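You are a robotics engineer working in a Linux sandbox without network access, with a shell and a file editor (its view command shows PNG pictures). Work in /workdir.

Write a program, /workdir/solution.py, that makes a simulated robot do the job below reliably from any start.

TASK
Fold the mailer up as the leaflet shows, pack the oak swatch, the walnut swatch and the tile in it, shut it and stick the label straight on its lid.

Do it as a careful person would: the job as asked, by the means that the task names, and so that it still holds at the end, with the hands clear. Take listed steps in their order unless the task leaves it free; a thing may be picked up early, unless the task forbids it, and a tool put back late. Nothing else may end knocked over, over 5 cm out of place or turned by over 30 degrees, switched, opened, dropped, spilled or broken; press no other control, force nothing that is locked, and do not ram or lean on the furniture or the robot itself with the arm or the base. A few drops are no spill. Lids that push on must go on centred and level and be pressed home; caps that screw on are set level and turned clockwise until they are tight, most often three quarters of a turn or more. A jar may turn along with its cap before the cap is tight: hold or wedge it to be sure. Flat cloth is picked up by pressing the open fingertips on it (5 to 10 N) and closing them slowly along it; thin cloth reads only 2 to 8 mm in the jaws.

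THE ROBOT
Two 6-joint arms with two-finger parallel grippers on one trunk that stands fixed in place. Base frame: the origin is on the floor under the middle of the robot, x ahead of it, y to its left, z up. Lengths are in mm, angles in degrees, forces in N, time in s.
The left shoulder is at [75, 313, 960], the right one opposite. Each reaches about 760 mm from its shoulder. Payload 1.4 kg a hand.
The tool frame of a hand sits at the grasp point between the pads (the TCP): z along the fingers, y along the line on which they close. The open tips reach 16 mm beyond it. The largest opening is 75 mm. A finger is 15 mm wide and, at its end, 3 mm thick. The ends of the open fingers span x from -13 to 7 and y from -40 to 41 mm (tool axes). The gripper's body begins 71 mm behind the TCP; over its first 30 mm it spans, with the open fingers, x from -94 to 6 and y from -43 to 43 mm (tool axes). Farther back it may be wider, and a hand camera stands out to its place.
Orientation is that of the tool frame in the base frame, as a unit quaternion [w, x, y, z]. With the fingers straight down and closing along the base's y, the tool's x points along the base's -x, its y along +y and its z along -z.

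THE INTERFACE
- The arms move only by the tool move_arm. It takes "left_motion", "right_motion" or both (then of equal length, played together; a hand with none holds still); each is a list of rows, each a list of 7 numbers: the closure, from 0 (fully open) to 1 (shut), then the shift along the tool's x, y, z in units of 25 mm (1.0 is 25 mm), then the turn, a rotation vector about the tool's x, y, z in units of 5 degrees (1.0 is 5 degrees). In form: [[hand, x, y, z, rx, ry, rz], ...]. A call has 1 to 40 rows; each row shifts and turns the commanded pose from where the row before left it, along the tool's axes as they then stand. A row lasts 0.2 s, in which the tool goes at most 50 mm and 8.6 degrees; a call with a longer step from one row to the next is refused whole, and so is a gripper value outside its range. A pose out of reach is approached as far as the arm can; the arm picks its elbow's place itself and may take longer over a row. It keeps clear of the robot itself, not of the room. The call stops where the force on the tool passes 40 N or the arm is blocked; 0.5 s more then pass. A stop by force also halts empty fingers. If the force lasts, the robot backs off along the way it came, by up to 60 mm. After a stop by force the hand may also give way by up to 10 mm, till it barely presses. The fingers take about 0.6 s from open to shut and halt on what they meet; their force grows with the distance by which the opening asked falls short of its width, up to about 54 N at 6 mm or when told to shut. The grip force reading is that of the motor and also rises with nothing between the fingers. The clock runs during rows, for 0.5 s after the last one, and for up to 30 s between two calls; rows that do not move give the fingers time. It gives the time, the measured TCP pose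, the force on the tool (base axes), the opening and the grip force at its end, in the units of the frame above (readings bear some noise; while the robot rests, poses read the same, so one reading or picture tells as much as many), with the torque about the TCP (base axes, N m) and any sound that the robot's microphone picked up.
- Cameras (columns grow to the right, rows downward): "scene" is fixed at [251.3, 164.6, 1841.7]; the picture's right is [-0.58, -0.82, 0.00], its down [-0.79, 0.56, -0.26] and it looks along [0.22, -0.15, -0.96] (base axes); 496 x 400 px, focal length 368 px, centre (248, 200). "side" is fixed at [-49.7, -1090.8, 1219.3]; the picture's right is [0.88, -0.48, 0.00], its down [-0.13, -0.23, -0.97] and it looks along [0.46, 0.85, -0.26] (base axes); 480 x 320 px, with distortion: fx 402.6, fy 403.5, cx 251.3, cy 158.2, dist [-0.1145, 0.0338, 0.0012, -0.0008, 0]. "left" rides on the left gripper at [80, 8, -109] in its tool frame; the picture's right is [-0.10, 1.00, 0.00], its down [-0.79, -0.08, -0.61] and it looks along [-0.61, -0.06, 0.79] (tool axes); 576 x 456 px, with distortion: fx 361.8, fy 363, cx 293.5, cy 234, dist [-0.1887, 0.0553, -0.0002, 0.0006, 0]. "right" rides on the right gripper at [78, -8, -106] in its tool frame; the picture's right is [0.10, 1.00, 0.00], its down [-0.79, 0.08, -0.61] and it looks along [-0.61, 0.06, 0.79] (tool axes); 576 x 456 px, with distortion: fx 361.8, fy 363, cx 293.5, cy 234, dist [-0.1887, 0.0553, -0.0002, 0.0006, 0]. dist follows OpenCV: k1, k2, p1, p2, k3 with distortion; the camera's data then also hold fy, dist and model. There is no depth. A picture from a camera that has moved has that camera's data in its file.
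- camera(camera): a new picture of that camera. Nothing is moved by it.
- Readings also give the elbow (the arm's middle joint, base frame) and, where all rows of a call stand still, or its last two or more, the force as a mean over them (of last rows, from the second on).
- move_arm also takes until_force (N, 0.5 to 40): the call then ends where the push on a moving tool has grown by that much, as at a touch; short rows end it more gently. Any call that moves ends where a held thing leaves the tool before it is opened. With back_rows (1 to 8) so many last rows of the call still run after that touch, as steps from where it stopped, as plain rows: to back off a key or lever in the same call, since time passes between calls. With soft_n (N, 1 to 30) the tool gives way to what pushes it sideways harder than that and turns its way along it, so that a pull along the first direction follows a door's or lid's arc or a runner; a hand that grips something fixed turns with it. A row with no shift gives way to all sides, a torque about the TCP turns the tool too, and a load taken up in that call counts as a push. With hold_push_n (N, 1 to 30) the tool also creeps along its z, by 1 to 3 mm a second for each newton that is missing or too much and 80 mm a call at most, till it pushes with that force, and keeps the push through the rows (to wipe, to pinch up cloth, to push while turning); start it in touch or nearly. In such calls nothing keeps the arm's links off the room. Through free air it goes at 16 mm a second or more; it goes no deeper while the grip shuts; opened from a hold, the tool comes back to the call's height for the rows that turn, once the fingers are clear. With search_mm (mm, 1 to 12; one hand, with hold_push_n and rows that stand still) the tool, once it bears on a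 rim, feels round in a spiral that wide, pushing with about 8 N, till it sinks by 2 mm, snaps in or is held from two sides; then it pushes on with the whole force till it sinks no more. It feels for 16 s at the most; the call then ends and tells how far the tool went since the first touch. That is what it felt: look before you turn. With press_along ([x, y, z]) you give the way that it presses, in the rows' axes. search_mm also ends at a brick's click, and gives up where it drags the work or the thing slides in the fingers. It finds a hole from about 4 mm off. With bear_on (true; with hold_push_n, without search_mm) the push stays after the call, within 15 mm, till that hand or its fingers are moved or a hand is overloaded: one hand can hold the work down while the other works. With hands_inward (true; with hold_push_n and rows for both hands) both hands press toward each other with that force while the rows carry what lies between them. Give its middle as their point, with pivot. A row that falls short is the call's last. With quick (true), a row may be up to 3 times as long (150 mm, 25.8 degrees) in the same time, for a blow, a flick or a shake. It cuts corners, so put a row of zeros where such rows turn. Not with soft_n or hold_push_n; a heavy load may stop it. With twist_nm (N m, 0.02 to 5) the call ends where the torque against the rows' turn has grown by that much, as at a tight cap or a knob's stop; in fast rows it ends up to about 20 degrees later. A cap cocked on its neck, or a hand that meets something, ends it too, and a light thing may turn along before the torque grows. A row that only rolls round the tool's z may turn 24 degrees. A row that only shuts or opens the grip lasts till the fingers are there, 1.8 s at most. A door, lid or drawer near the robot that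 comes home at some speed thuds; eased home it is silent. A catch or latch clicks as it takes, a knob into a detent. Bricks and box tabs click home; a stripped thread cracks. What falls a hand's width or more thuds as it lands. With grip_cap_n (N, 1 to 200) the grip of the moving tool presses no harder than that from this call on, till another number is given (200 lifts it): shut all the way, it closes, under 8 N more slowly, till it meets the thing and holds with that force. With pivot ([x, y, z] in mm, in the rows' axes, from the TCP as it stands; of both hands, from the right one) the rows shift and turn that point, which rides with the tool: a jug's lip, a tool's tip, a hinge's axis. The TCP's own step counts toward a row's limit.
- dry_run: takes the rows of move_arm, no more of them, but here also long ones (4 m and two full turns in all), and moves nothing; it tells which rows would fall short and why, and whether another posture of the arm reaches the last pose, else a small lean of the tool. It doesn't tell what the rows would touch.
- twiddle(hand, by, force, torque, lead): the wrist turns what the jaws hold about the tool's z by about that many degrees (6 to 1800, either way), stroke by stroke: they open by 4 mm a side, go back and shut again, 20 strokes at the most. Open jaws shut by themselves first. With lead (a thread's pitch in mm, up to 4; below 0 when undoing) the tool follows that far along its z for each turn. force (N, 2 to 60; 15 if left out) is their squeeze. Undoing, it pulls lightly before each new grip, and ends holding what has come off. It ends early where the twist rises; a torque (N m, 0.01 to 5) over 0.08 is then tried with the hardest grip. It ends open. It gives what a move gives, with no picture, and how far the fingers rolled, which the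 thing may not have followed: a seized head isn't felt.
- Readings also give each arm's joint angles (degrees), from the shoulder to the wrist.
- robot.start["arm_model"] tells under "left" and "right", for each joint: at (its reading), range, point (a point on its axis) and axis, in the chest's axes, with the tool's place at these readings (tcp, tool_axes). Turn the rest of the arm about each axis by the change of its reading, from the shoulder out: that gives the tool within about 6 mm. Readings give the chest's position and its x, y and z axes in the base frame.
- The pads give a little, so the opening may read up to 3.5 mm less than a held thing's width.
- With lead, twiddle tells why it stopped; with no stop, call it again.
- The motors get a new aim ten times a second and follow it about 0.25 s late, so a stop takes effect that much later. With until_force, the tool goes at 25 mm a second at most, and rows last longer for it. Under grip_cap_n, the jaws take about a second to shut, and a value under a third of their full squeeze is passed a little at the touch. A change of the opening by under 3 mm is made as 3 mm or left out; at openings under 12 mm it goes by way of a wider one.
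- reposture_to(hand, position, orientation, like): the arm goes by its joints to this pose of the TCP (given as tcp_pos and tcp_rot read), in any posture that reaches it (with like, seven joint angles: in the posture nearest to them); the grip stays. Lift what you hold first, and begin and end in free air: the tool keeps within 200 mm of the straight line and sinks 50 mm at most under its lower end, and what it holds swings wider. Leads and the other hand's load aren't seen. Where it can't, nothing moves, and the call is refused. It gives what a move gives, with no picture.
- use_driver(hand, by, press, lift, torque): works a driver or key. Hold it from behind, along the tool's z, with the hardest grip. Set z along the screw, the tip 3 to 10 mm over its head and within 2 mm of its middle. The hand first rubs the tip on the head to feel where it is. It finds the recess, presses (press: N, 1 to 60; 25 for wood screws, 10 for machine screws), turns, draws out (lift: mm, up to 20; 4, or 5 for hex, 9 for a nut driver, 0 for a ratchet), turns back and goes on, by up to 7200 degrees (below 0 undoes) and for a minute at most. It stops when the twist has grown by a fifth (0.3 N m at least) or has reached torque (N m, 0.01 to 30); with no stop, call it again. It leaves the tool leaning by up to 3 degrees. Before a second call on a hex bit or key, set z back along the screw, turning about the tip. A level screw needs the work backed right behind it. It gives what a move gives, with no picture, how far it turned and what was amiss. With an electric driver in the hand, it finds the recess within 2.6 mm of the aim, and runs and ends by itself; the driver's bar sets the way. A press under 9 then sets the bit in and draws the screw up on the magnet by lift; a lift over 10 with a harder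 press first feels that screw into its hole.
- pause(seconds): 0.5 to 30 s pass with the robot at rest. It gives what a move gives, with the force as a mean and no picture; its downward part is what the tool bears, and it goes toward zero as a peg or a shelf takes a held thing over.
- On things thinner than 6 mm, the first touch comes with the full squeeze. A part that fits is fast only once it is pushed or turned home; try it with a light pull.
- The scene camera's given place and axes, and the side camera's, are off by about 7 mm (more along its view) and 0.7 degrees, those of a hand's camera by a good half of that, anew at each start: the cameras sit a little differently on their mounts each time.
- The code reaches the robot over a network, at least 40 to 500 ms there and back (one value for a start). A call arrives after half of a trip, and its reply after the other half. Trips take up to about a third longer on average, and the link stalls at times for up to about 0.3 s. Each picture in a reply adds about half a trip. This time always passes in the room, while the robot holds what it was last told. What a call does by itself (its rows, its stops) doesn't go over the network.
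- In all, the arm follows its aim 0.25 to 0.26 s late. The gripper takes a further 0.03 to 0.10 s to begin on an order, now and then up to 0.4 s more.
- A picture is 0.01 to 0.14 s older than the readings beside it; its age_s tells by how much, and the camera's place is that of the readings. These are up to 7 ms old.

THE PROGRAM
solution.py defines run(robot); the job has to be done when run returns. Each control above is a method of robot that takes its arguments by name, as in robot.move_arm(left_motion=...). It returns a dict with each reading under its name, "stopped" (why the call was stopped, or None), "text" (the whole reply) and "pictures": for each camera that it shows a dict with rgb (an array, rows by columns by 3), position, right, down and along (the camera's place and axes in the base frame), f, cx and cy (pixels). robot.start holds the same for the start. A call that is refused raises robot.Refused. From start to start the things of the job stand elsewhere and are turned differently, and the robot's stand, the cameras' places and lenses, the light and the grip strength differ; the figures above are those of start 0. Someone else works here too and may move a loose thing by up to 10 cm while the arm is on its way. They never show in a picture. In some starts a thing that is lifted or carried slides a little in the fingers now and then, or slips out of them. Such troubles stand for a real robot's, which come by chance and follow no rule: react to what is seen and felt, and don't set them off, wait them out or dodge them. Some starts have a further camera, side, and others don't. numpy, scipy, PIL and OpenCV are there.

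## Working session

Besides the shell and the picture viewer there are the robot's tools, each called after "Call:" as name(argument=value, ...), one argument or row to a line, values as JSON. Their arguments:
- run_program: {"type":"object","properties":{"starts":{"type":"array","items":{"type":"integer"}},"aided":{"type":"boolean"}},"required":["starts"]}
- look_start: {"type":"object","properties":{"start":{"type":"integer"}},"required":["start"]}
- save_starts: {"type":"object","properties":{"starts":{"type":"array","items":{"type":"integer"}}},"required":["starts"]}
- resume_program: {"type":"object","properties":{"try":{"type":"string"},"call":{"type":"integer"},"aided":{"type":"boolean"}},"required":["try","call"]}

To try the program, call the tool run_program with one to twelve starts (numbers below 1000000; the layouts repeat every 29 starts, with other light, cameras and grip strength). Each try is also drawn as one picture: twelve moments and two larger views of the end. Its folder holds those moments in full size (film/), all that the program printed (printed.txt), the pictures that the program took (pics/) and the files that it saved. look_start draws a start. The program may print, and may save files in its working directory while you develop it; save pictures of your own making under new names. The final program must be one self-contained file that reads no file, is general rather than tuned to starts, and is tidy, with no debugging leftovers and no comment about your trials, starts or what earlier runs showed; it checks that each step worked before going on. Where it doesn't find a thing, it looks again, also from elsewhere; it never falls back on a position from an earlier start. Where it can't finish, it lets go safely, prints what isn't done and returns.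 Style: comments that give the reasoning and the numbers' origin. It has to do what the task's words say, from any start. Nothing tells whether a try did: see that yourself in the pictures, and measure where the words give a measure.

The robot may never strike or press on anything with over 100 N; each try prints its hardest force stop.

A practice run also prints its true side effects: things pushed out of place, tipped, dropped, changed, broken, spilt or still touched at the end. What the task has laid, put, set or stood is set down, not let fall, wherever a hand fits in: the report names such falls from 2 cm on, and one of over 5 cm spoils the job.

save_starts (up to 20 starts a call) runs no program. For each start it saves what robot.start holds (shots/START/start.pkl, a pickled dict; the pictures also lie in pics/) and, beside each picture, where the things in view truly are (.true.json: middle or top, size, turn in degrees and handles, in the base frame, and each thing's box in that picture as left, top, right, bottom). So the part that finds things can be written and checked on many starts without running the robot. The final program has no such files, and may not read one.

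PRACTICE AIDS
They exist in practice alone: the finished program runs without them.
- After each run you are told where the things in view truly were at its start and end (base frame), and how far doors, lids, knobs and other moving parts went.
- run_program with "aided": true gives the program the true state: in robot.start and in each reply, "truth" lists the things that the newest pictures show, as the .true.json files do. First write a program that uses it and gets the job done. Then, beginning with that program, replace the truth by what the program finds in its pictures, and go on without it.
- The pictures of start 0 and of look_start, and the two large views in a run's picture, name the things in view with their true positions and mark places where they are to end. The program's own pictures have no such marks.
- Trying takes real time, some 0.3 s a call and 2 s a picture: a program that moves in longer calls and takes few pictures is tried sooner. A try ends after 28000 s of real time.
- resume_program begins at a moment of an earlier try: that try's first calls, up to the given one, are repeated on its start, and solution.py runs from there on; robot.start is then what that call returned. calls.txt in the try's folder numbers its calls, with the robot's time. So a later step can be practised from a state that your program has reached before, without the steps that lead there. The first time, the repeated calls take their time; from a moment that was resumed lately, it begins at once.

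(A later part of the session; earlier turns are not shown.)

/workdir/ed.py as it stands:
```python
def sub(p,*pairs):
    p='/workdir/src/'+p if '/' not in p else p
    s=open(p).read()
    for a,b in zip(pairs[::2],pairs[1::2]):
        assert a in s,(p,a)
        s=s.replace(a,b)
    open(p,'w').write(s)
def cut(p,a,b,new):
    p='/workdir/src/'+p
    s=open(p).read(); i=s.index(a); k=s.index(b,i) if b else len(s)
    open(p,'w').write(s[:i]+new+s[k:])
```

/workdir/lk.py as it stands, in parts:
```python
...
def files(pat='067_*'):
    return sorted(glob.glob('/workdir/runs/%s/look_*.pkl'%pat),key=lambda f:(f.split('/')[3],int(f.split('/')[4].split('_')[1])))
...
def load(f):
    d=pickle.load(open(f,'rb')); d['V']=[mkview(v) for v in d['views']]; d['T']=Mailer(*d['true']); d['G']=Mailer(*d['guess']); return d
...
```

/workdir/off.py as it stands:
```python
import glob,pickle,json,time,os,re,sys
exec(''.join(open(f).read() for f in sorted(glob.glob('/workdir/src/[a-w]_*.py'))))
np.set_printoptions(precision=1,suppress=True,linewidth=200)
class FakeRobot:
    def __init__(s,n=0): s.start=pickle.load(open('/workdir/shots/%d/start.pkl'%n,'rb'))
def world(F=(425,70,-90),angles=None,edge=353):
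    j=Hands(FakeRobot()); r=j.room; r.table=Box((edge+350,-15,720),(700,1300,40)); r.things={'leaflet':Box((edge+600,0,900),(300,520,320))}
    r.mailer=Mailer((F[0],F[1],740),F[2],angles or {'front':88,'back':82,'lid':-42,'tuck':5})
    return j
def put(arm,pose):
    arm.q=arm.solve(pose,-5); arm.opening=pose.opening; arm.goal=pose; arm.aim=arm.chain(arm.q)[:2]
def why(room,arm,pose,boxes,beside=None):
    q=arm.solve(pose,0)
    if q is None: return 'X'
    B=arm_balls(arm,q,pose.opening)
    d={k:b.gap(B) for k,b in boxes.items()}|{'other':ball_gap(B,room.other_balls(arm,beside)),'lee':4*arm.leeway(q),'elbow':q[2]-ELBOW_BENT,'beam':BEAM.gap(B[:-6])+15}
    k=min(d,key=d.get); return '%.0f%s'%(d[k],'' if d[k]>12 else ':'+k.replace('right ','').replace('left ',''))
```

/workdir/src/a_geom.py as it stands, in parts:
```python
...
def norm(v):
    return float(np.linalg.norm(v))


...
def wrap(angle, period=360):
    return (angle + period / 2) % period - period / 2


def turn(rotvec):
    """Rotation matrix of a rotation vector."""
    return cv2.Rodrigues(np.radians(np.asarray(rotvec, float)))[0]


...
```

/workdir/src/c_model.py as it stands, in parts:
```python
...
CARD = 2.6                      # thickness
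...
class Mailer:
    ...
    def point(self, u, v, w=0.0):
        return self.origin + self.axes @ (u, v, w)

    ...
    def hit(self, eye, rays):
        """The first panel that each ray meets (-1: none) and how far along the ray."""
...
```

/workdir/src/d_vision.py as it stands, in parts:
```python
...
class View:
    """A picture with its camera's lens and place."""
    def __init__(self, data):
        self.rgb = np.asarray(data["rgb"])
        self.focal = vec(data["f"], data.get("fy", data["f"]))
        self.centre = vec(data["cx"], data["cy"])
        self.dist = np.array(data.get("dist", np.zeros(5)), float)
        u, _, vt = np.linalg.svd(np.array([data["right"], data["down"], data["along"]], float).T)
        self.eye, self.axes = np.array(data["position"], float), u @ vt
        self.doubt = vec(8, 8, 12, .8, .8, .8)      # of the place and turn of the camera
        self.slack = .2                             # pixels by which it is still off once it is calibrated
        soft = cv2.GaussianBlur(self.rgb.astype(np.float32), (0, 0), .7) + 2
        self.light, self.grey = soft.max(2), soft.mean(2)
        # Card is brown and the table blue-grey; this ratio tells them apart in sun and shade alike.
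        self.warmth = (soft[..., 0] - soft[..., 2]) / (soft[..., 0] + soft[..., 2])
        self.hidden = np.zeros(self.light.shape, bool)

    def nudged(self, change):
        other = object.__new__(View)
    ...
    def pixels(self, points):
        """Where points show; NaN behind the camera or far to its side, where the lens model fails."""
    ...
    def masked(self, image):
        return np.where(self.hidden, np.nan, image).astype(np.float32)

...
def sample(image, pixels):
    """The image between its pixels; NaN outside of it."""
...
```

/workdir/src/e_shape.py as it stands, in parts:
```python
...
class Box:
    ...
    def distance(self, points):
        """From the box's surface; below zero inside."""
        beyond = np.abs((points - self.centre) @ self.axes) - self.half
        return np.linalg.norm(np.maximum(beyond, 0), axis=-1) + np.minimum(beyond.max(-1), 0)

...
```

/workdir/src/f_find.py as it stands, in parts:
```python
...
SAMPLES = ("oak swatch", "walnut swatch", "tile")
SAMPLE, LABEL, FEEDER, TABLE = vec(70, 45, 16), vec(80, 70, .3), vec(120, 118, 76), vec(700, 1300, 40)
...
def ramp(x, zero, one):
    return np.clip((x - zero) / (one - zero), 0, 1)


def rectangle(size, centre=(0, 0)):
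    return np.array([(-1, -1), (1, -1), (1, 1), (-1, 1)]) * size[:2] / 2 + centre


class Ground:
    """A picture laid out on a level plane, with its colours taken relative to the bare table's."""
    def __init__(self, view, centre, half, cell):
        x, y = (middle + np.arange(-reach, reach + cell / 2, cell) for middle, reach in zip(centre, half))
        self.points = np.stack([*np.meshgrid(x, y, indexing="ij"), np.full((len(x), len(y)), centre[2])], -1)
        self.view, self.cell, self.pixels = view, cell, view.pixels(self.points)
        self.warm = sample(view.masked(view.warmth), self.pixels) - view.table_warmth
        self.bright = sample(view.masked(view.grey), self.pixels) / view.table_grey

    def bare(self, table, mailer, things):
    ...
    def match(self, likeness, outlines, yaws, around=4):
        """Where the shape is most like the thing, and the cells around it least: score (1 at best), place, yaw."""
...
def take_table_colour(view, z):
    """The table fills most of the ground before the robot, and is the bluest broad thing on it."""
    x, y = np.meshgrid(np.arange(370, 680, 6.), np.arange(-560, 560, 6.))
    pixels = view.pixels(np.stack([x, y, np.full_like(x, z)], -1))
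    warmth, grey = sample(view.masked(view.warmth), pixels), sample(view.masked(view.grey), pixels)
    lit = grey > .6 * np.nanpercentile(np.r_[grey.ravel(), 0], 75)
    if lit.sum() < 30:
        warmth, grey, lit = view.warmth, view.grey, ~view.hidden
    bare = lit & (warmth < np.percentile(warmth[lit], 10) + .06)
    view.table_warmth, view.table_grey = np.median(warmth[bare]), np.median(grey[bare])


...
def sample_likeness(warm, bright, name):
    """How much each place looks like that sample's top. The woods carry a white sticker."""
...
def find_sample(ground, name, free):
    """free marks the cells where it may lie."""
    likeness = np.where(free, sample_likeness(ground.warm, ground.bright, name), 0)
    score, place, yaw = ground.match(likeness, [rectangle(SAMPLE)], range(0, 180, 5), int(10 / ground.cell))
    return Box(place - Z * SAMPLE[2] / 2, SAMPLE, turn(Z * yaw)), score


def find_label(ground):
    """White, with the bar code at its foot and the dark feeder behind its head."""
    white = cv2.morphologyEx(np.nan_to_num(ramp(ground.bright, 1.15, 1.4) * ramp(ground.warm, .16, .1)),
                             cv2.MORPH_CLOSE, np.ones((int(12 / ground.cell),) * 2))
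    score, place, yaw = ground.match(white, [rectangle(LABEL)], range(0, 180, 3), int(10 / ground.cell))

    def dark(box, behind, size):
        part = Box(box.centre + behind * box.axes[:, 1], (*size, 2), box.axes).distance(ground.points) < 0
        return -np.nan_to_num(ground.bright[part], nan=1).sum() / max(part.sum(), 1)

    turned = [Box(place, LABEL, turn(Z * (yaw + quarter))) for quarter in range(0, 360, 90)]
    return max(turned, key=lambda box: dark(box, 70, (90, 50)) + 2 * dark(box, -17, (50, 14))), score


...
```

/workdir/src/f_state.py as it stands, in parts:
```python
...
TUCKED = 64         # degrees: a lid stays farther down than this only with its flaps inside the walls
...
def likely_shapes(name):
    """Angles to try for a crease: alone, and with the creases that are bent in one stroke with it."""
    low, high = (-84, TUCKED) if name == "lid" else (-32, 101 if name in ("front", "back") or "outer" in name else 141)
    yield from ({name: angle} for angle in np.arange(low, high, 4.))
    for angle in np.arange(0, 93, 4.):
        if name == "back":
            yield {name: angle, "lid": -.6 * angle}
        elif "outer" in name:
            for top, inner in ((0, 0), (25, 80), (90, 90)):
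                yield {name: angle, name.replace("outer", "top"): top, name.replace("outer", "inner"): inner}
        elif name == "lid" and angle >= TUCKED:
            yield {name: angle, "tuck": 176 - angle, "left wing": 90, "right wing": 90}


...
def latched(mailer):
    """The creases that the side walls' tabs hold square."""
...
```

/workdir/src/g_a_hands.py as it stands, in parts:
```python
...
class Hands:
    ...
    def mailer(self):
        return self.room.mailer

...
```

```bash
cd /workdir && cat src/x_dev.py e36.py lg4.sh; sed -n '/^class Box/,/^def /p' src/e_shape.py | grep -E "def |class "
```

```text
# ---------------------------------------------------------------- dev only
import os, pickle, re, time, sys
np.set_printoptions(precision=1, suppress=True, linewidth=200)
START = int((re.findall(r'start(\d+)', os.getcwd()) or [0])[0])
SHORT={'front':'F','back':'B','right front ear':'RFe','left front ear':'LFe','right back ear':'RBe','left back ear':'LBe','right outer':'Ro','left outer':'Lo','right top':'Rt','left top':'Lt','right inner':'Ri','left inner':'Li','lid':'lid','tuck':'tuck','right wing':'Rw','left wing':'Lw'}
def mine(n):
    n=n[7:].replace('wall top','top').replace(' wall','').replace(' flap','').replace('lid wing','wing'); return n
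def log(*a):
    with open('log.txt','a') as f: f.write(' '.join(str(x) for x in a)+'\n')
class Dev:
    """wraps the robot: counts calls, keeps the newest truth"""
    def __init__(s,robot):
        s.r=robot; s.start=robot.start; s.Refused=robot.Refused; s.n=0; s.things={}; s.ang={}; s.fresh=set(); s.take(robot.start); s.shots=[]; s.t=0
    def take(s,r):
        t=r.get('truth',[]); s.fresh=set()
        for x in (t.get('things',[]) if isinstance(t,dict) else t):
            s.things[x['name']]=x
            if x['name'].startswith('mailer ') and 'now' in x: s.ang[mine(x['name'])]=x['now']; s.fresh.add(mine(x['name']))
        s.t=r.get('t',getattr(s,'t',0))
    def __getattr__(s,name):
        def call(**k):
            r=getattr(s.r,name)(**k); s.n+=1; s.take(r)
            for key,v in r.items():
                if 'reach' in key or 'sound' in key or 'heard' in key: log('!! #%d'%s.n,key,str(v)[:160])
            for line in str(r.get('text','')).splitlines():
                if re.search(r'click|thud|crack|heard|sound|microph',line): log('!! #%d'%s.n,line[:140])
            if r.get('stopped'): log('!! #%d stopped'%s.n,r['stopped'])
            return r
        return call
    def load(s,body):
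        c=pickle.load(open('/workdir/cache/cal_%d.pkl'%START,'rb')); s.c=c
        for a in body.arms: a.error=c['err'][a.name].copy(); body.anchor(a)
    def tomine(s,p):
        (o,y),(o2,y2)=s.c['true'],s.c['mine']; return o2+turn(Z*(y2-y))@(np.array(p,float)-o)
    def mailer(s):
        m=s.things['mailer']; return Mailer(s.tomine([*m['centre'][:2],740]),m['yaw']+s.c['mine'][1]-s.c['true'][1],s.ang)
    def state(s):
        m=s.things.get('mailer')
        return ' '.join('%s%s%g'%(SHORT[n],'=' if n in s.fresh else '~',round(s.ang[n])) for n in SHORT if abs(s.ang.get(n,0))>=1)+(' | %g %g %g y%g t%g'%(*m['centre'],m['yaw'],m['tilt']) if m else '')
    def show(s,body,arm,M,tag=''):
        P=arm.at(); log('#%d'%s.n,tag,arm.name[0],M.own(P.p),'e',(P.p-arm.goal.p)@M.axes,'F',np.round(np.array(body.reply[arm.name+'_ft_force'])@M.axes),s.state())
    def snap(s,body,cam,tag=''):
        r=s.camera(camera=cam); s.shots.append(dict(cam=cam,pic=r['pictures'][cam],reply={k:v for k,v in body.reply.items() if k not in('pictures','text','truth')},ang=dict(s.ang),fresh=set(s.fresh),things=dict(s.things),tag=tag))
        pickle.dump(s.shots,open('shots.pkl','wb'))
    def save(s,body,name,extra=None):
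        os.makedirs('st',exist_ok=True)
        pickle.dump(dict(arms=[a.__dict__|dict(goal=a.goal.__dict__) for a in body.arms],ang=s.ang,things=s.things,n=s.n,extra=extra,c=getattr(s,'c',None)),open('state_%s.pkl'%name if name else 'st/%d.pkl'%s.n,'wb'))
        if name and 0: log('== saved',name,'at call',s.n,'t',s.t)
    def restore(s,body,path):
        d=pickle.load(open(path,'rb')); s.ang=d['ang']|s.ang; s.things=d['things']|s.things; s.n=d['n']; s.c=d['c']
        for a,x in zip(body.arms,d['arms']): a.__dict__.update(x); a.goal=Pose(**x['goal'])
        return d['extra']
EDGE={0:353,14:303,22:295,24:195}
class Aided:
    """truth in place of vision"""
    def setup(s,path=None):
        d=s.robot
        if path: s.room.__dict__.update({k:v for k,v in d.restore(s.body,'/workdir/runs/'+path).items()}); s.room.table=Box(*s.room.table); s.room.things={k:Box(*v) for k,v in s.room.things.items()}; s.room.mailer=Mailer(*s.room.mailer); s.scene_error=s.room.__dict__.get('scene_error',np.zeros(6)); s.calibrated=True
        else:
            d.load(s.body); e=EDGE[START%29]; o=d.tomine((e+350,-15,720)); s.room.table=Box(o,(700,1300,40))
            s.room.things['leaflet']=Box(d.tomine((e+450+150,0,900)),(300,520,320))
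            s.look_label(); s.look(False)
        s.hook()
    def hook(s):
        play=Body.play
        def logged(b,tracks,rest=0,patience=2,**o):
            r=play(b,tracks,rest,patience,**o)
            if MOCK:
                for a in tracks:
                    q=a.solve(a.goal,-9); a.q=q+a.flex(q,a.goal); a.read_pose=a.chain(a.q)[:2]; a.keep=a.q
                for a in b.arms:
                    if hasattr(a,'keep'): a.q=a.keep
                for a,t in tracks.items():
                    o2=b.other(a); ob=arm_balls(o2,o2.joints(*o2.aim),o2.opening)
                    w=min((min(BEAM.gap(B[:-6])+15,ball_gap(B,ob)),i) for i,(q,op) in enumerate(t) for B in [arm_balls(a,q,op)])
                    if w[0]<12: log('!! commanded gap %.0f in row %d of %d'%(*w,len(t)),a.name)
                    w=min(a.leeway(q) for q,op in t)
                    if w<3: log('!! leeway %.1f'%w,a.name)
                    B=arm_balls(a,a.q,a.opening); w=ball_gap(B,arm_balls(o2,o2.q,o2.opening))
                    if w<12: log('!! hands gap %.0f'%w)
            if not MOCK: s.save(None)
            f=sys._getframe(1); names=[]
            while f and len(names)<9: names.append(f.f_code.co_name); f=f.f_back
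            if 'travel' in names or 'settle' in names: return r
            s.note(tracks,[n for n in names if n not in('move','move_both','swing','logged','stroke')][0]); return r
        Body.play=logged
        settle=Body.settle
        def settled(b,*arms,**o):
            r=settle(b,*arms,**o); s.note(arms,'settled'); return r
        Body.settle=settled
    def note(s,arms,tag):
        M=s.mailer; d=s.robot
        log('#%d'%d.n,tag,*['%s %s e%s F%s o%.0f'%(a.name[0],np.round(M.own(a.at().p)),np.round((a.at().p-a.goal.p)@M.axes),np.round(np.array(s.body.reply[a.name+'_ft_force'])@M.axes),a.opening) for a in arms],d.state())
    def look_label(s):
        d=s.robot; x=d.things['label']; R=turn(Z*x['yaw'])
        s.room.things['feeder']=Box(d.tomine(vec(*x['centre'][:2],778)+R@(0,48,0)),(120,118,76),R)
    def look(s,snap=True,expect=None):
        d=s.robot
        if MOCK and snap:
            if expect: s.room.mailer=expect
            return
        if snap: d.snap(s.body,'scene')
        s.room.mailer=d.mailer()
        for k in SAMPLES: x=d.things[k]; s.room.things[k]=Box(d.tomine(x['centre']),SAMPLE,turn(Z*x['yaw']))
        log('look',d.state())
    def save(s,name):
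        r=s.room; B=lambda b:(b.centre,2*b.half,b.axes)
        s.robot.save(s.body,name,dict(scene_error=s.scene_error,table=B(r.table),things={k:B(v) for k,v in r.things.items()},mailer=(r.mailer.origin,r.mailer.yaw,r.mailer.angles)))
MOCK='mock' in os.getcwd()
def run(robot):
    j=J(Dev(robot)); d=j.robot
    try: j.work()
    except Trouble as e: log('!! FAILED',e)
    for k in SAMPLES+('label',): log("==",k,j.mailer.own(d.tomine(d.things[k]['centre'])),wrap(d.things[k]['yaw']-d.things['mailer']['yaw']),d.things[k].get('tilt'))
#!/bin/bash
# compact step log of the last run (or of run $1)
n=${1:-$(ls /workdir/runs | tail -1 | cut -c1-3)}
for d in /workdir/runs/${n}_*; do echo "== $(basename $d)"; python3 - "$d" <<'PY'
import re,sys
last={};out=[]
for l in open(sys.argv[1]+'/log.txt'):
    l=re.sub(r'-0([] ])',r'0\1',re.sub(r'\.( |\])',r'\1',re.sub(r' +',' ',re.sub(r'\[ +','[',l.rstrip()))))
    if l.startswith('>>'):
        t=re.sub(r'\b(the|fold|in|up|into place|swatch|aside) ?','',l[3:]); out.append(re.sub(r'\[.*','',t).strip())
    elif l.startswith('look') and out:
        h,m=l.rsplit('|',1); A=dict(re.findall(r' (\w+)[=~](-?\d+)',h))
        ch=['%s=%s'%(k,A.get(k,'0')) for k in dict.fromkeys(list(A)+list(last)) if abs(int(A.get(k,0))-int(last.get(k,0)))>=3]
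        for c in ch: k,v=c.split('='); last[k]=v
        o=[round(float(x)) for x in re.findall(r'-?[\d.]+',m.split('off')[1])]
        out[-1]+=' '+' '.join(ch)+(' off%s'%o if max(map(abs,o))>3 else '')+(' @'+' '.join(m.split()[:2]+m.split()[3:4]) if 'carry' in out[-1] or 'slide' in out[-1] else '')
    elif l.startswith('!!') and out:
        if 'heard:' in l or 'trouble' in l and 'stopped in' in l: continue
        l=re.sub(r'stopped stopped in row \d+ |\(the readings.*|; the commanded.*|the force on the tool passed its limit at|the ','',l[3:]); out[-1]+=' <'+l[:70]+'>'
    elif l.startswith('=='): out.append(l[:120])
print('; '.join(out))
PY
grep -A60 Traceback $d/printed.txt | tail -3; done; date +%H:%M
class Box:
    def __init__(self, centre, size, axes=np.eye(3)):
    def yaw(self):
    def distance(self, points):
    def gap(self, balls):
class Sheet:
    def __init__(self, index, axes, shift):
    def gap(self, balls):
def sheets(mailer):
```

```bash
cd /workdir && cat src/i_fold.py src/k_shut.py
```

```text
# ---------------------------------------------------------------- folding


class Folder(Mover):
    """The leaflet's steps 2 to 5."""

    def fold_front(self, to=148):
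        """With the blank sideways: the left hand holds the floor, and the right one pushes the wall over."""
        mailer, arm = self.mailer, self.right
        crease, R = Crease(mailer, "front"), tool(mailer.yaw, 8, 40)

        def finger(angle, effort=0.0, radius=46):
            return bearing_on(crease.polar(20, radius, angle, -CARD / 2), R, crease.radial(angle + 90), 0,
                              effort * crease_moment("front", angle) / radius)

        self.press({self.left: bearing_on(mailer.point(0, 28, CARD), tool(mailer.yaw, 20, -35), -Z)})
        before, under = (bearing_on(crease.flat(20, out, -CARD / 2), R, -Z) for out in (76, 52))
        self.approach(arm, before.but(Z), Z * 25, within=1.5)
        self.move(arm, under.but(Z), step=6, rest=1)
        # The soft arm lags by centimetres. Let it catch up in stages, or its fingertips slide down the wall.
        for first, last in ((20, 55), (65, 95), (105, 125), (133, to - 6)):
            self.move(arm, *[finger(angle, 1) for angle in np.linspace(first, last, 4)], step=8, rest=1)
            self.body.settle(arm, within=4, rounds=2)
        self.move(arm, finger(to, 1), rest=1)
        self.body.settle(arm, only=[crease.radial(to + 90)], within=.8)
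        self.dwell()
        arm.trim = np.zeros(6)
        self.move(arm, *[finger(angle) for angle in np.linspace(to - 10, 60, 6)], finger(60).but(Z * 55), step=12)
        self.lift_off(self.left)
        self.expect({"front": KEPT * to})

    def fold_back(self, to=148):
        """The left hand grips lid and tuck flap as one and drives the back wall over, the lid leaning back."""
        mailer, arm = self.mailer, self.left
        crease = Crease(mailer, "back")
        edge, grip = TUCK_EDGE - HALF_WIDTH, TUCK_HINGE - LID_HINGE - 14

        def lower_finger(point, slope, opening=70):
            return crease.pose(point, slope, 20, opening, -1)

        def holding(back, lid, opening=0.0, effort=1.0):
            """back is the wall's angle, lid the lid's over the table."""
            hinge = crease.polar(0, WALL, back)
            pose = crease.pose(hinge + grip * crease.radial(lid), lid, 20, opening)
            moment = effort * crease_moment("lid", lid - back)
            push = (effort * crease_moment("back", back) - moment) / WALL * crease.radial(back + 90)
            return pose.but(push=push, moment=np.cross(hinge - pose.p, push) + moment * crease.axis)

        self.press({self.right: mailer.pose((0, -50, CARD + 2.4), -90, 20, 0, 44)})
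        back, lid = mailer.angles["back"], mailer.angles["back"] + mailer.angles["lid"]
        if back < 15:
            # Along the table the fingertip passes clear under the tuck crease, in whose groove it would catch.
            # Card jams on a pad that is much steeper than 35 degrees.
            self.approach(arm, lower_finger(crease.flat(0, edge + 12, 2), 42), Z * 25)
            self.move(arm, lower_finger(crease.flat(0, WALL + grip - 3, 2), 33), step=8, rest=1)
            self.body.settle(arm, within=2, rounds=2)
            spot = crease.polar(0, WALL, 18) + grip * crease.radial(32)
            self.move(arm, lower_finger(spot, 33), lower_finger(spot, 33, 0), step=8, rest=2)
        else:
            around = holding(back, lid, 60, 0)
            self.approach(arm, around, -around.R[:, 2] * 90, within=2)
            self.move(arm, around.but(opening=0), rest=3)
        self.move(arm, *[holding(angle, min(angle + 10, 60)) for angle in np.linspace(max(back, 30), to, 13)],
                  step=10, rest=1)
        self.body.settle(arm, only=[crease.radial(to + 90)])
        self.dwell()
        arm.trim = np.zeros(6)
        self.move(arm, *[holding(back, 60 - (to - back) / 3, 0, (back - 90) / (to - 90))
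                         for back in np.linspace(to - 5, 90, 6)], step=10, rest=1)
        free = arm.goal.but(opening=40)
        self.move(arm, free, free.back(90), step=20)
        self.lift_off(self.right, height=80)
        self.expect({"back": 83, "lid": -45, "tuck": 5})

    def wall_grip(self, arm, mailer, opening=0.0):
        """Jaws on the upright front wall, at the arm's own end of it and leaning away from the other end."""
        return mailer.pose((-50 * arm.side, -HALF_WIDTH, 40), -90 * arm.side, 33, 0, opening)

    def grip_wall(self, arm):
        pose = self.wall_grip(arm, self.mailer, 40)
        self.approach(arm, pose.but(self.mailer.axes @ (0, -6, 0)), Z * 45, within=2)
        self.move(arm, pose, pose.but(opening=0), rest=2, step=6)

    def let_go(self, arm, opening=30, way=Z * 50):
        """Ease all push where the hand stands, open and withdraw."""
        here = Pose(arm.at().p, arm.goal.R, arm.goal.opening)
        arm.trim = np.zeros(6)
        self.move(arm, here, here.but(opening=opening), rest=1, step=8)
        self.move(arm, here.but(way, opening), step=15)

    def carry(self, goal):
        """The left hand takes the mailer by its front wall to the goal, a little above the table."""
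        arm, start = self.left, self.mailer
        self.grip_wall(arm)
        way = [self.wall_grip(arm, start.toward(goal, t)).but(Z * 22) for t in np.linspace(0, 1, 8)]
        self.move(arm, *way, step=12)
        self.room.mailer = start.toward(goal, 1)
        self.set_down(self.wall_grip(arm, self.mailer), 0)
        self.let_go(arm)

    def fold_ears(self, side, ears):
        """The other hand holds the blank down by the flat side wall at its own end."""
        arm = getattr(self, side)
        holder = self.body.other(arm)
        self.press({holder: bearing_on(self.mailer.point(190 * arm.side, 0, CARD), tool(self.mailer.yaw + 90, 10), -Z)}, 12)
        for ear in ears:
            self.fold_ear(arm, ear.split()[1])
            self.expect({ear: 88})
        self.lift_off(holder)

    def fold_ear(self, arm, wall, to=148):
        """Pinch the ear from above and turn the hand about its crease. The grip keeps the wall upright, too."""
        mailer, s = self.mailer, -arm.side
        t, flip, tilt = (-1, 0, 5) if wall == "front" else (1, 180, 33)

        def holding(angle, opening=0.0, effort=0.0):
            along = vec(s * cos(angle), -t * sin(angle), 0)
            pose = mailer.pose(vec(s * EAR_HINGE, t * HALF_WIDTH, 44) + 35 * along, bearing(along) - 90 + flip, tilt,
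                               0, opening)
            return pose.but(moment=-s * t * Z * effort * crease_moment("left back ear", angle))

        # Where the wrist can't roll back as far as the ear stands, the jaws meet it askew.
        name = "%s %s ear" % (arm.name, wall)
        first = next((angle for angle in np.arange(mailer.angles[name], to, 5)
                      if arm.solve(holding(angle), spare=6) is not None), to)
        start = holding(first, 34 + .4 * (first - mailer.angles[name]))
        start = start.but((mailer.on(name, s * 125, t * 108) - start.p) * (1, 1, 0))
        self.approach(arm, start, -start.R[:, 2] * 45, within=2)
        self.move(arm, start.but(opening=0), holding(first), step=6, rest=2)
        self.move(arm, *[holding(angle, 0, 1) for angle in np.linspace(first + 10, to, 12)], step=8, rest=1)
        self.body.settle(arm, within=1.5, rounds=2)
        self.dwell()
        self.move(arm, *[holding(angle) for angle in np.linspace(to - 10, 90, 5)], step=8, rest=1)
        self.let_go(arm, 24, -arm.goal.R[:, 2] * 45)

    def roll_side(self, side):
        """Raise the outer wall and roll the inner wall over the ears, in one stroke of the inner finger."""
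        mailer, arm = self.mailer, getattr(self, side)
        s, holder = -arm.side, self.body.other(arm)
        crease = Crease(mailer, side + " outer")

        def shape(outer, roll):
            return mailer.folded({side + " outer": outer, side + " top": roll / 2, side + " inner": roll / 2})

        def raising(outer):
            """Until the inner wall is steeper than the finger's back, its edge rides on that."""
            roll = .4 * outer
            edge = shape(outer, roll).on(side + " inner", s * SIDE_EDGE, -7, -CARD / 2)
            slope = max(outer + roll, 55)
            tip = edge - 19 * crease.radial(slope) - 3 * crease.radial(slope + 90)
            tip[2] = max(tip[2], mailer.origin[2] + 4)
            return crease.pose(tip, 43, 25, np.interp(outer, (45, 80), (0, 66)), 1)

        def pushing(outer):
            """A wall that has been rolled and has sprung back is raised by the outer finger."""
            return crease.pose(crease.polar(-7, 44, outer, -CARD / 2), 45, 25, FULL_OPENING, -1)

        def rolling(roll, squeeze=0.0):
            """From 90 degrees on, the outer finger keeps the outer wall from springing back."""
            tip = shape(90, roll).on(side + " inner", s * 206, -7, -CARD / 2)
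            slope = np.interp(roll, (40, 90, 140), (45, 60, 88))
            width = ((crease.origin - tip) @ crease.out + CARD / 2) / sin(slope)
            opening = np.interp(roll, (65, 95), (66, width))
            pose = crease.pose(tip, slope, 25, opening, 1)
            return pose.but(opening=opening - squeeze, push=-Z * 2 * sin(roll))

        # The other hand holds the far back ear down on the floor, which keeps the back wall upright.
        def ear_grip(back, opening=0.0):
            pose = mailer.pose((-s * EAR_HINGE, 22, 42), 0, 25, 0, opening)
            return pose.swung(mailer.point(0, HALF_WIDTH), (back - 90) * mailer.axes[:, 0])

        first_side = mailer.angles[holder.name + " outer"] < 75
        grip = ear_grip(92 if first_side else 90)
        self.approach(holder, ear_grip(mailer.angles["back"], 34), Z * 40, within=2)
        self.move(holder, ear_grip(mailer.angles["back"]), rest=4, grip_cap_n=20)
        self.move(holder, grip.but(push=-Z * 8), step=4, rest=1)
        begun = mailer.angles[side + " top"] + mailer.angles[side + " inner"]
        if begun < 45:
            # Tipping the box by 6 degrees lifts the inner wall's edge for the fingers to get under it.
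            self.move(holder, grip.swung(mailer.point(-s * HALF_LENGTH, 0), -s * 6 * mailer.axes[:, 1]).but(push=-Z * 3),
                      step=6, rest=1)
            self.approach(arm, raising(10).but(crease.out * 28), Z * 30, within=2)
            self.move(arm, raising(10), step=8)
            self.move(holder, grip.but(push=-Z * 10), step=6, rest=1)
            self.move(arm, *[raising(outer) for outer in range(20, 91, 10)], step=10, rest=1)
        else:
            first = min(mailer.angles[side + " outer"], 80) - 15
            self.approach(arm, pushing(first).but(crease.out * 10), crease.radial(50) * 45, within=2)
            self.move(arm, *[pushing(outer) for outer in np.linspace(first, 88, 5)], step=8, rest=1)

        def roll_to(last):
            self.move(arm, *[rolling(max(last - short, begun - 10)) for short in (20, 10, 0)], step=8, rest=1)
            self.body.settle(arm, within=2, rounds=1)

        roll_to(72)
        if first_side:
            # The wall's top only fits in while the back wall stands at 82 to 91 degrees, and pressing on the
            # ear holds that at 92. So ease off for the part of the roll that doesn't push the box sideways.
            self.move(holder, grip.but(push=-Z * 4), rest=3, grip_cap_n=200)
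            self.move(holder, ear_grip(85).but(push=-Z * 2), step=3, rest=2)
        roll_to(100)
        roll_to(125)
        self.move(holder, ear_grip(90).but(push=-Z * 8), step=3, rest=1)
        roll_to(155)
        roll_to(180)
        self.body.heard = ""
        self.move(arm, rolling(180, 9), rest=3)
        self.dwell()
        # Under a light grip the pads slip down the double wall, and drag the inner wall's tabs into the floor.
        for cap, force in ((10, 8), (10, 20), (7, 20)):
            if self.body.heard.count("click") < 2:
                self.body.move(arm, arm.goal.but(opening=0, push=-Z * force), rest=4, grip_cap_n=cap)
        self.let_go(arm, 30, Z * (100 - mailer.own(arm.at().p)[2]))
        self.move(arm, arm.goal, grip_cap_n=200)
        self.expect({name: 90 for name in CREASES if name in ("front", "back") or side in name and "wing" not in name})
        self.latch(arm)
        self.let_go(holder)
        self.move(holder, holder.goal, grip_cap_n=200)

    def latch(self, arm):
        """Press on the wall's top until its tabs have clicked into the floor."""
        mailer = self.mailer
        self.press({arm: bearing_on(mailer.point(-88 * arm.side, 0, 67), tool(mailer.yaw + 90, 5), -Z)}, 10)
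        self.move(arm, arm.goal.but(push=-Z * 19), rest=3)
        self.lift_off(arm)

# ---------------------------------------------------------------- shutting



class Shutter(Packer):
    """The leaflet's steps 6 and 7."""

    def raise_lid(self):
        """The left hand holds the box; a right finger behind the wing draws the lid up, and past upright."""
        mailer, arm = self.mailer, self.right
        hinge = Crease(mailer, "lid", -1)

        def behind(lid, clear=0.0):
            return hinge.pose(hinge.polar(WING_HINGE + 18, 78, lid, -CARD / 2 - clear), max(lid, 0), 40, 60, -1)

        lid = mailer.angles["lid"]
        self.grip_wall(self.left)
        self.move(self.left, self.left.goal.but(push=-Z * 6))
        start = behind(lid).but(-hinge.up * (12 - 25 * sin(min(lid, 0))))
        self.approach(arm, start, -start.R[:, 2] * 45, within=2)
        self.move(arm, *[behind(angle) for angle in np.linspace(lid + 10, 20, 7)], step=8, rest=1)
        self.dwell()
        self.move(arm, behind(0, 12), behind(0, 12).back(50), step=12)
        self.let_go(self.left)
        self.expect({"lid": -3})

    def hold_lid(self, arm):
        """Pinch lid and tuck flap as one from above, hold them upright and press the box down by them."""
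        hinge = Crease(self.mailer, "lid", arm.side)

        def holding(lid, opening=0.0):
            return hinge.pose(hinge.polar(-38 * arm.side, 93, lid), max(lid, 0), 35, opening)

        lid = self.mailer.angles["lid"]
        start = holding(lid, 60)
        self.approach(arm, start, -start.R[:, 2] * 100, within=2)
        self.move(arm, holding(lid, 10), holding(0), step=6, rest=2)
        self.move(arm, holding(0).but(push=-Z * 10), rest=1)
        self.body.settle(arm, only=(X, Y))

    def fold_wing(self, side, to=157):
        """With the lid held upright, shut fingers push the wing round its crease."""
        mailer, arm, name = self.mailer.folded({"lid": 0}), getattr(self, side), side + " wing"
        s, crease, holder = -arm.side, Crease(mailer, name), self.body.other(arm)

        def finger(angle, effort=0.0, clear=0.0):
            R = tool(mailer.yaw + 90 + s * np.interp(angle, (60, 150), (90, 22)), 56)
            return bearing_on(crease.polar(LID_HINGE + 66, 42, angle, -CARD / 2 - clear), R, crease.radial(angle + 90), 0,
                              effort * crease_moment(name, angle) / 42)

        self.hold_lid(holder)
        first = mailer.angles[name]
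        start = finger(first, 0, 22)
        self.approach(arm, start, -start.R[:, 2] * 30, within=2)
        self.move(arm, *[finger(angle, .6) for angle in np.linspace(first + 5, to - 4, 12)], step=8, rest=1)
        self.move(arm, finger(to, .6), rest=1)
        self.body.settle(arm, only=[crease.radial(to + 90)], within=.8)
        self.dwell()
        arm.trim = np.zeros(6)
        self.move(arm, *[finger(angle) for angle in np.linspace(to - 10, 85, 5)], finger(85, 0, 25), step=10)
        self.let_go(holder, 40, -holder.goal.R[:, 2] * 100)
        self.expect({name: KEPT * to, "lid": -2})

    def fold_tuck(self, to=140):
        """Pinch the tuck flap at its free edge and turn it over, while the lid leans back to make way."""
        mailer, arm = self.mailer, self.left

        def holding(angle, lid, opening=0.0, effort=0.0):
            crease = Crease(mailer.folded({"lid": lid}), "tuck")
            pose = crease.pose(crease.polar(-32, 26, angle), angle, 10, opening)
            moment = effort * crease_moment("tuck", angle)
            push = (effort * crease_moment("lid", lid) - moment) / (TUCK_HINGE - LID_HINGE) * crease.up
            return pose.but(push=push - 2 * effort * crease.out,
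                            moment=moment * crease.axis + np.cross(crease.flat(-32, 0) - pose.p, push))

        self.hold_rim()
        first, lid = mailer.angles["tuck"], mailer.angles["lid"]
        start = holding(first, lid, 44)
        start = Pose(start.p, holding(max(first, 18 - lid), lid).R, 44)
        self.approach(arm, start, -start.R[:, 2] * 45, within=2)
        self.move(arm, start.but(opening=0), rest=2)
        begin = max(first, 18 - lid)
        self.move(arm, *[holding(begin + (to - begin) * t, lid + (86 - to - lid) * t, 0, 1) for t in np.linspace(.1, 1, 12)],
                  step=8, rest=1)
        self.body.settle(arm, within=2, rounds=2)
        self.dwell()
        self.move(arm, *[holding(angle, 86 - angle) for angle in np.linspace(to - 10, 80, 6)], step=10, rest=1)
        self.let_go(arm, 24, -arm.goal.R[:, 2] * 50)
        self.lift_off(self.right)
        self.expect({"tuck": KEPT * to, "lid": -3})

    def hold_rim(self):
        """The right hand holds the box down by the top of its side wall, leaning well away from the lid."""
        mailer, arm = self.mailer, self.right
        pose = bearing_on(mailer.point(86.5, -30, 66), tool(mailer.yaw + 160, 62), -Z)
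        self.approach(arm, pose.but(Z * 5), within=1)
        self.move(arm, pose.but(push=-Z * 3), pose.but(push=-Z * 10 - mailer.axes[:, 0]), step=4, rest=1)

    def shut_lid(self):
        """The rear finger pushes the lid down; the front finger holds the tuck flap in till it is behind the wall."""
        mailer, arm, depth = self.mailer, self.left, 33
        hinge = Crease(mailer, "lid")

        def pushing(lid, lean=0, opening=FULL_OPENING, force=1.2, radius=TUCK_HINGE - LID_HINGE - depth):
            return hinge.pose(hinge.polar(-15, radius, lid, -CARD / 2), lean, 22, opening, -1,
                              force * hinge.radial(lid + 90))

        def tucking(lid, tuck):
            """Both fingertips at the same depth down either side of the crease. The pads give by some 7 mm."""
            half = 90 - tuck / 2
            pose = pushing(lid, lid - half, 2 * depth * sin(half) + CARD * cos(half))
            return pose.but(opening=pose.opening - 7 * (tuck - 85) / 50, push=pose.push)

        lid = mailer.angles["lid"]
        self.approach(arm, pushing(lid - 6, force=0, radius=92 - lid * .3), Z * 45, within=2)
        if lid < TUCKED:
            self.move(arm, *[pushing(angle, radius=92 - angle * .3) for angle in np.linspace(min(lid + 15, 48), 48, 5)],
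                      step=8, rest=1)
            self.body.settle(arm, within=1.5, rounds=2)
            self.move(arm, tucking(48, 85), step=5, rest=3, grip_cap_n=20)
            self.move(arm, *[tucking(47, tuck) for tuck in (95, 105, 115, 125, 135)], step=4, rest=2)
            self.move(arm, *[tucking(angle, 135) for angle in (54, 61, 68)], step=4, rest=2)
            self.move(arm, pushing(70, 30, 38, 2.5), pushing(72, 15, 50, 3), pushing(74, 5, 62, 3), step=3, rest=1)
        self.move(arm, pushing(82, 0, 70, 3), pushing(90, 0, 75, 3), step=6, rest=1, grip_cap_n=200)
        self.move(arm, pushing(90, force=10), rest=2)
        self.dwell()
        self.lift_off(arm, height=70)
        self.expect({"lid": 90, "tuck": 90})
```

```bash
cd /workdir && grep -h "== label" runs/06[4-9]*/log.txt; cat > q1.py <<'E'
from lk import *
from collections import defaultdict
S=defaultdict(list)
for f in files('067_*'):
    if 'pack' not in f: continue
    d=load(f); M=d['T']
    u,v=np.meshgrid(np.arange(-80,81,2.),np.arange(-50,51,2.)); P=M.origin+np.stack([u,v,np.full_like(u,18.6)],-1).reshape(-1,3)@M.axes.T
    for V in d['V']:
        soft=cv2.GaussianBlur(V.rgb.astype(np.float32),(0,0),.7)+2
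        yel=(soft[...,1]-soft[...,2])/(soft[...,1]+soft[...,2])
        tb=(np.abs(V.warmth-V.table_warmth)<.02)&~V.hidden; ty=np.median(yel[tb])
        vis=M.hit(V.eye,P-V.eye)[1]>1; px=V.pixels(P)
        C=np.c_[sample(V.masked(V.warmth),px)-V.table_warmth,sample(V.masked(yel),px)-ty,sample(V.masked(V.grey),px)/V.table_grey]
        free=vis.copy()
        for k in SAMPLES:
            c,y=d['things'][k]; B=Box((*c[:2],P[0,2]),SAMPLE,turn(Z*y)); D=B.distance(P); free&=D>8
            m=vis&(Box(B.centre,SAMPLE-(10,10,0),B.axes).distance(P)<0)&np.isfinite(C).all(1)
            if m.sum()>50: S[k,V.cam=='scene'].append(np.median(C[m],0))
        m=free&np.isfinite(C).all(1)
        if m.sum()>50: S['floor',V.cam=='scene'].append(np.median(C[m],0)); S['floor90',V.cam=='scene'].append(np.percentile(C[m],90,axis=0))
np.set_printoptions(precision=2)
for k in sorted(S): A=np.array(S[k]); print(k,len(A),A.min(0),np.median(A,0),A.max(0))
print([k for k in d['raw'] if not k.startswith('mailer ')])
E
python3 q1.py; export OMP_NUM_THREADS=1 OPENBLAS_NUM_THREADS=1; USE="(0,1,2)" python3 ev.py '067_start19,067_start4' 6
```

```text
== label [368.  213.7  75. ] -20.0 0
== label [ 117.8 -407.    75. ] -72.0 0
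== label [523.8  42.7  75. ] -18.0 0
== label [-125.1 -398.2   75. ] -90.0 0
== label [337.1 255.   75. ] -12.0 0
== label [292.7 230.3  75. ] 54.0 0
== label [  34.4 -528.5   75. ] -109.0 0
== label [356. -98.  75.] 4.0 0
== label [421.  162.2  75. ] 24.0 0
== label [19.5 -8.4 64. ] 0.0 2
== label [17.1 -6.  64. ] 0.0 2
== label [16.8 -3.5 64. ] 1.0 2
('floor', False) 36 [0.25 0.15 0.31] [0.26 0.16 0.52] [0.31 0.18 0.67]
('floor', True) 9 [0.25 0.15 0.38] [0.26 0.15 0.62] [0.27 0.16 0.69]
('floor90', False) 36 [0.29 0.17 0.45] [0.34 0.21 0.75] [0.52 0.33 0.93]
('floor90', True) 9 [0.27 0.16 0.53] [0.28 0.17 0.77] [0.32 0.2  0.89]
('oak swatch', False) 27 [0.13 0.06 0.79] [0.35 0.22 0.88] [0.37 0.24 1.03]
('oak swatch', True) 9 [0.32 0.2  0.79] [0.34 0.21 0.86] [0.34 0.22 0.9 ]
('tile', False) 12 [0.06 0.03 0.83] [0.07 0.03 1.17] [0.14 0.06 1.36]
('tile', True) 3 [0.07 0.03 1.04] [0.07 0.03 1.2 ] [0.08 0.03 1.27]
('walnut swatch', False) 18 [0.22 0.09 0.41] [0.25 0.1  0.43] [0.27 0.12 0.48]
('walnut swatch', True) 6 [0.23 0.09 0.44] [0.23 0.1  0.45] [0.24 0.1  0.47]
['mailer', 'oak swatch', 'walnut swatch', 'tile', 'label', 'label feeder']
067_19/310_fold_back [ 1.7 -0.8 -0. ] 0.90 tuck10-10 Lw0-6
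067_19/679_raise_lid [-0.5  3.1 -0.7] 0.95
067_19/703_carry [-1.   2.8 -0.4] 0.94
067_19/792_fold_tuck [-0.7  1.1 -0.6] 0.95 tuck83-15
067_4/264_fold_back [-0.6 -0.4 -0.1] 0.91 lid-47+8 tuck10-7
067_4/426_roll_side [ 0.9  0.5 -0.3] 0.90 lid-52+12 tuck11-35 Rw-1-15
067_4/506_roll_side [ 0.4  0.1 -0.7] 0.90 lid-52+7 tuck11-26 Rw-1-10
067_4/589_roll_side [0.4 0.4 0.1] 0.88 lid-52+10 tuck11-30 Rw-1-12
56 pose mean [ 0.   0.4 -0.4] sd [0.8 1.  0.3] share [0.86, 0.86, 0.94] t 4.4
F -1.2~1.9 B +0.5~1.3 lid +0.4~5.3 tuck -1.8~11.5 RFe +0.4~1.4 RBe +2.7~3.2 Rw +2.1~3.1 LFe -0.2~3.0 LBe -0.5~1.6 Lo -0.9~1.3 Lw +0.8~3.5
```

```bash
cd /workdir && cp -r src bak_$(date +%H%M) && python3 - <<'E'
from ed import *
# --- colours
sub('d_vision.py','''        self.hidden = np.zeros(self.light.shape, bool)

    def nudged''','''        self.yellow = (soft[..., 1] - soft[..., 2]) / (soft[..., 1] + soft[..., 2])
        self.hidden = np.zeros(self.light.shape, bool)

    def nudged''')
sub('f_find.py','''    if lit.sum() < 30:
        warmth, grey, lit = view.warmth, view.grey, ~view.hidden
    bare = lit & (warmth < np.percentile(warmth[lit], 10) + .06)
    view.table_warmth, view.table_grey = np.median(warmth[bare]), np.median(grey[bare])
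''','''    if lit.sum() < 30:
        warmth, yellow, grey, lit = view.warmth, view.yellow, view.grey, view.light > .5 * np.percentile(view.light, 75)
    bare = lit & (warmth < np.percentile(warmth[lit], 10) + .06)
    view.table_warmth, view.table_yellow, view.table_grey = (np.median(each[bare]) for each in (warmth, yellow, grey))
''','''    warmth, grey = sample(view.masked(view.warmth), pixels), sample(view.masked(view.grey), pixels)
''','''    warmth, yellow, grey = (sample(view.masked(each), pixels) for each in (view.warmth, view.yellow, view.grey))
''','''        self.bright = sample(view.masked(view.grey), self.pixels) / view.table_grey
''','''        self.yellow = sample(view.masked(view.yellow), self.pixels) - view.table_yellow
        self.bright = sample(view.masked(view.grey), self.pixels) / view.table_grey
''','''def find_label(ground):''','''def find_packed(views, mailer, name):
    """A sample on the box's floor, from all the views that see in. The floor is as dark as walnut, but more yellow."""
    total, count = 0, 1e-9
    for view in views:
        ground = Ground(view, mailer.point(0, 0, CARD + SAMPLE[2]), (115, 115), 2)
        warm, bright, points = ground.warm, ground.bright, ground.points.reshape(-1, 3)
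        white = ramp(warm, .2, .14) * ramp(bright, .6, .8)
        likeness = {"oak swatch": np.maximum(ramp(warm, .26, .31) * ramp(bright, .58, .74), .45 * white),
                    "walnut swatch": np.maximum(ramp(ground.yellow / np.maximum(warm, .1), .56, .46)
                                                * ramp(warm, .13, .19) * ramp(bright, .7, .58), .45 * white),
                    "tile": ramp(warm, .2, .14)}[name]
        seen = (mailer.hit(view.eye, points - view.eye)[1] > 1) & (np.abs(mailer.own(points)) < (84, 54, 60)).all(1)
        seen = seen.reshape(warm.shape) & np.isfinite(warm)
        total, count = total + np.where(seen, likeness, 0), count + seen
    score, place, yaw = ground.match(total / count, [rectangle(SAMPLE)], range(0, 180, 5), 3)
    return Box(place - Z * SAMPLE[2] / 2, SAMPLE, turn(Z * yaw)), score


def lies_there(view, name, box):
    """Whether every quarter of the box's top looks like that sample."""
    own = np.stack(np.meshgrid(np.linspace(-.9, .9, 16), np.linspace(-.9, .9, 16), [1]), -1) * box.half
    likeness = sample_likeness(view.warmth - view.table_warmth, view.grey / view.table_grey, name)
    cells = sample(likeness.astype(np.float32), view.pixels(box.centre + own.reshape(16, 16, 3) @ box.axes.T))
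    return np.nan_to_num(cells).reshape(2, 8, 2, 8).mean((1, 3)).min()


def find_label(ground):''')
sub('f_state.py','''(-84, TUCKED) if name == "lid" else (-32, 101 if name in ("front", "back") or "outer" in name else 141)''','''(-84, TUCKED) if name == "lid" else (-12, 101 if name in ("front", "back") or "outer" in name else 141)''')
E
cat > q1.py <<'E'
from lk import *
np.set_printoptions(precision=2)
A=[]
for f in sorted(glob.glob('runs/06[57]_*/pre_*.pkl')):
    d=pickle.load(open(f,'rb')); V=View(d['data']); V.eye,V.axes=d['eye'],d['axes']; V.hidden=np.unpackbits(d['hidden'])[:V.light.size].reshape(V.light.shape)>0; take_table_colour(V,740.)
    c,y=d['guess']; R=turn(Z*y)
    print(d['name'][0],'%.0f'%norm(d['true'][0]-c),*['%.1f'%lies_there(V,d['name'],Box(c+R@s,SAMPLE,R)) for s in ((0,0,0),(0,16,0),(0,-16,0),(25,0,0),(-25,0,0))],end='; ')
print()
for f in files('06[79]_*'):
    if not re.search('pack|gather',f) and not ('roll' in f and f==[g for g in files(f.split('/')[3]) if 'roll' in g][-1]): continue
    d=load(f); M=d['T']
    if len(latched(M))<12: continue
    o=[]
    for k in SAMPLES:
        b,s=find_packed(d['V'],M,k); c,y=d['things'][k]; inside=np.abs(M.own(c)).max()<80
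        o.append('%s%.2f'%(k[0],s)+(' %s %.0f'%(np.round(M.own(b.centre)-M.own(c))[:2],wrap(b.yaw-y,180)) if inside else '-'))
    print(*o,end='; ')
E
python3 q1.py
```

```text
o 0 0.6 0.1 0.2 0.2 0.2; t 52 0.0 0.0 0.0 0.0 0.0; t 0 0.5 0.1 0.2 0.2 0.2; o 0 0.5 0.2 0.2 0.5 0.1; w 0 0.4 0.3 0.1 0.1 0.2; t 0 0.5 0.1 0.2 0.3 0.1; o 0 0.6 0.0 0.3 0.3 0.1; w 0 0.7 0.1 0.2 0.3 0.2; t 0 0.3 0.1 0.2 0.2 0.2; o 0 0.6 0.4 0.2 0.3 0.2; w 0 0.6 0.3 0.2 0.3 0.2; t 0 0.5 0.1 0.2 0.2 0.1; o 0 0.5 0.2 0.2 0.5 0.1; w 0 0.4 0.4 0.1 0.2 0.2; t 0 0.5 0.1 0.2 0.3 0.1; o 77 0.0 0.0 0.0 0.0 0.0; w 0 0.7 0.1 0.3 0.3 0.2; t 0 0.3 0.1 0.2 0.1 0.2; o 0 0.7 0.0 0.4 0.3 0.1; o 0 0.6 0.2 0.2 0.5 0.1; w 0 0.6 0.1 0.2 0.3 0.1; t 0 0.6 0.2 0.1 0.2 0.3; o 0 0.6 0.4 0.2 0.3 0.1; w 0 0.6 0.3 0.2 0.3 0.1; t 0 0.5 0.1 0.2 0.2 0.1; o 0 0.6 0.4 0.2 0.2 0.2; w 0 0.5 0.4 0.1 0.2 0.1; t 0 0.5 0.2 0.2 0.3 0.2; o 0 0.6 0.2 0.2 0.2 0.2; w 0 0.6 0.3 0.2 0.3 0.2; t 0 0.5 0.1 0.2 0.2 0.2; o 0 0.6 0.3 0.2 0.2 0.2; w 0 0.6 0.2 0.2 0.3 0.2; t 0 0.6 0.2 0.3 0.2 0.2; 
o0.04- w0.02- t0.02-; o0.49 [-0.  1.] -1 w0.07- t0.15-; o0.50 [1. 2.] -0 w0.66 [-3.  1.] -5 t0.20-; o0.37 [ 9. -8.] -89 w0.59 [ 0. -0.] -2 t0.69 [ 1. -1.] -1; o0.02- w0.02- t0.02-; o0.70 [ 1. -2.] -1 w0.07- t0.15-; o0.70 [ 1. -2.] -1 w0.73 [-0. -1.] 2 t0.21-; o0.68 [ 1. -2.] -1 w0.63 [-0.  0.] 1 t0.78 [ 1. -0.] 3; o0.02- w0.02- t0.02-; o0.70 [1. 0.] 1 w0.07- t0.15-; o0.70 [1. 0.] 1 w0.70 [-1. -1.] -2 t0.20-; o0.66 [ 2. -0.] 2 w0.63 [-0.  1.] 0 t0.78 [3. 1.] 4; 
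```

```bash
cd /workdir && python3 - <<'E'
from ed import *
cut('f_find.py','def lies_there','def find_label','')
E
cat > q1.py <<'E'
from lk import *
for f in sorted(glob.glob('runs/06[57]_*/pre_*.pkl')):
    d=pickle.load(open(f,'rb')); V=View(d['data']); V.eye,V.axes=d['eye'],d['axes']; V.hidden=np.unpackbits(d['hidden'])[:V.light.size].reshape(V.light.shape)>0; take_table_colour(V,740.)
    c,y=d['guess']; R=turn(Z*y); b,s=find_sample(Ground(V,c+Z*8,(80,80),2),d['name'],True)
    print(d['name'][0],'%.2f'%s,np.round((b.centre-c)@R)[:2].astype(int),'%.0f'%wrap(b.yaw-y,180),end='; ')
E
python3 q1.py
```

```text
o 0.79 [-2 -3] 1; t 0.44 [  2 -52] -1; t 0.54 [-4 -2] -2; o 0.79 [ 6 -1] -0; w 0.82 [-3  3] -0; t 0.55 [ 4 -1] -2; o 0.80 [ 2 -6] 3; w 0.79 [ 1 -3] -0; t 0.37 [0 0] 2; o 0.82 [-2  1] 1; w 0.78 [0 0] 0; t 0.49 [0 0] -3; o 0.80 [ 6 -1] -0; w 0.81 [-1  2] -0; t 0.55 [ 6 -1] -2; o 0.30 [ 52 -61] -7; w 0.78 [ 0 -4] -0; t 0.36 [-2  1] 2; o 0.82 [ 2 -6] 1; o 0.80 [ 6 -1] 2; w 0.79 [ 4 -2] -3; t 0.60 [-6  3] -0; o 0.83 [1 2] 1; w 0.77 [2 2] 0; t 0.47 [-2  0] -3; o 0.87 [0 2] 0; w 0.80 [0 2] 1; t 0.52 [0 0] 1; o 0.83 [-2 -2] 0; w 0.77 [ 3 -1] 2; t 0.54 [0 0] -1; o 0.79 [-2  1] 1; w 0.75 [-1 -2] -4; t 0.59 [0 0] 2; 
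```

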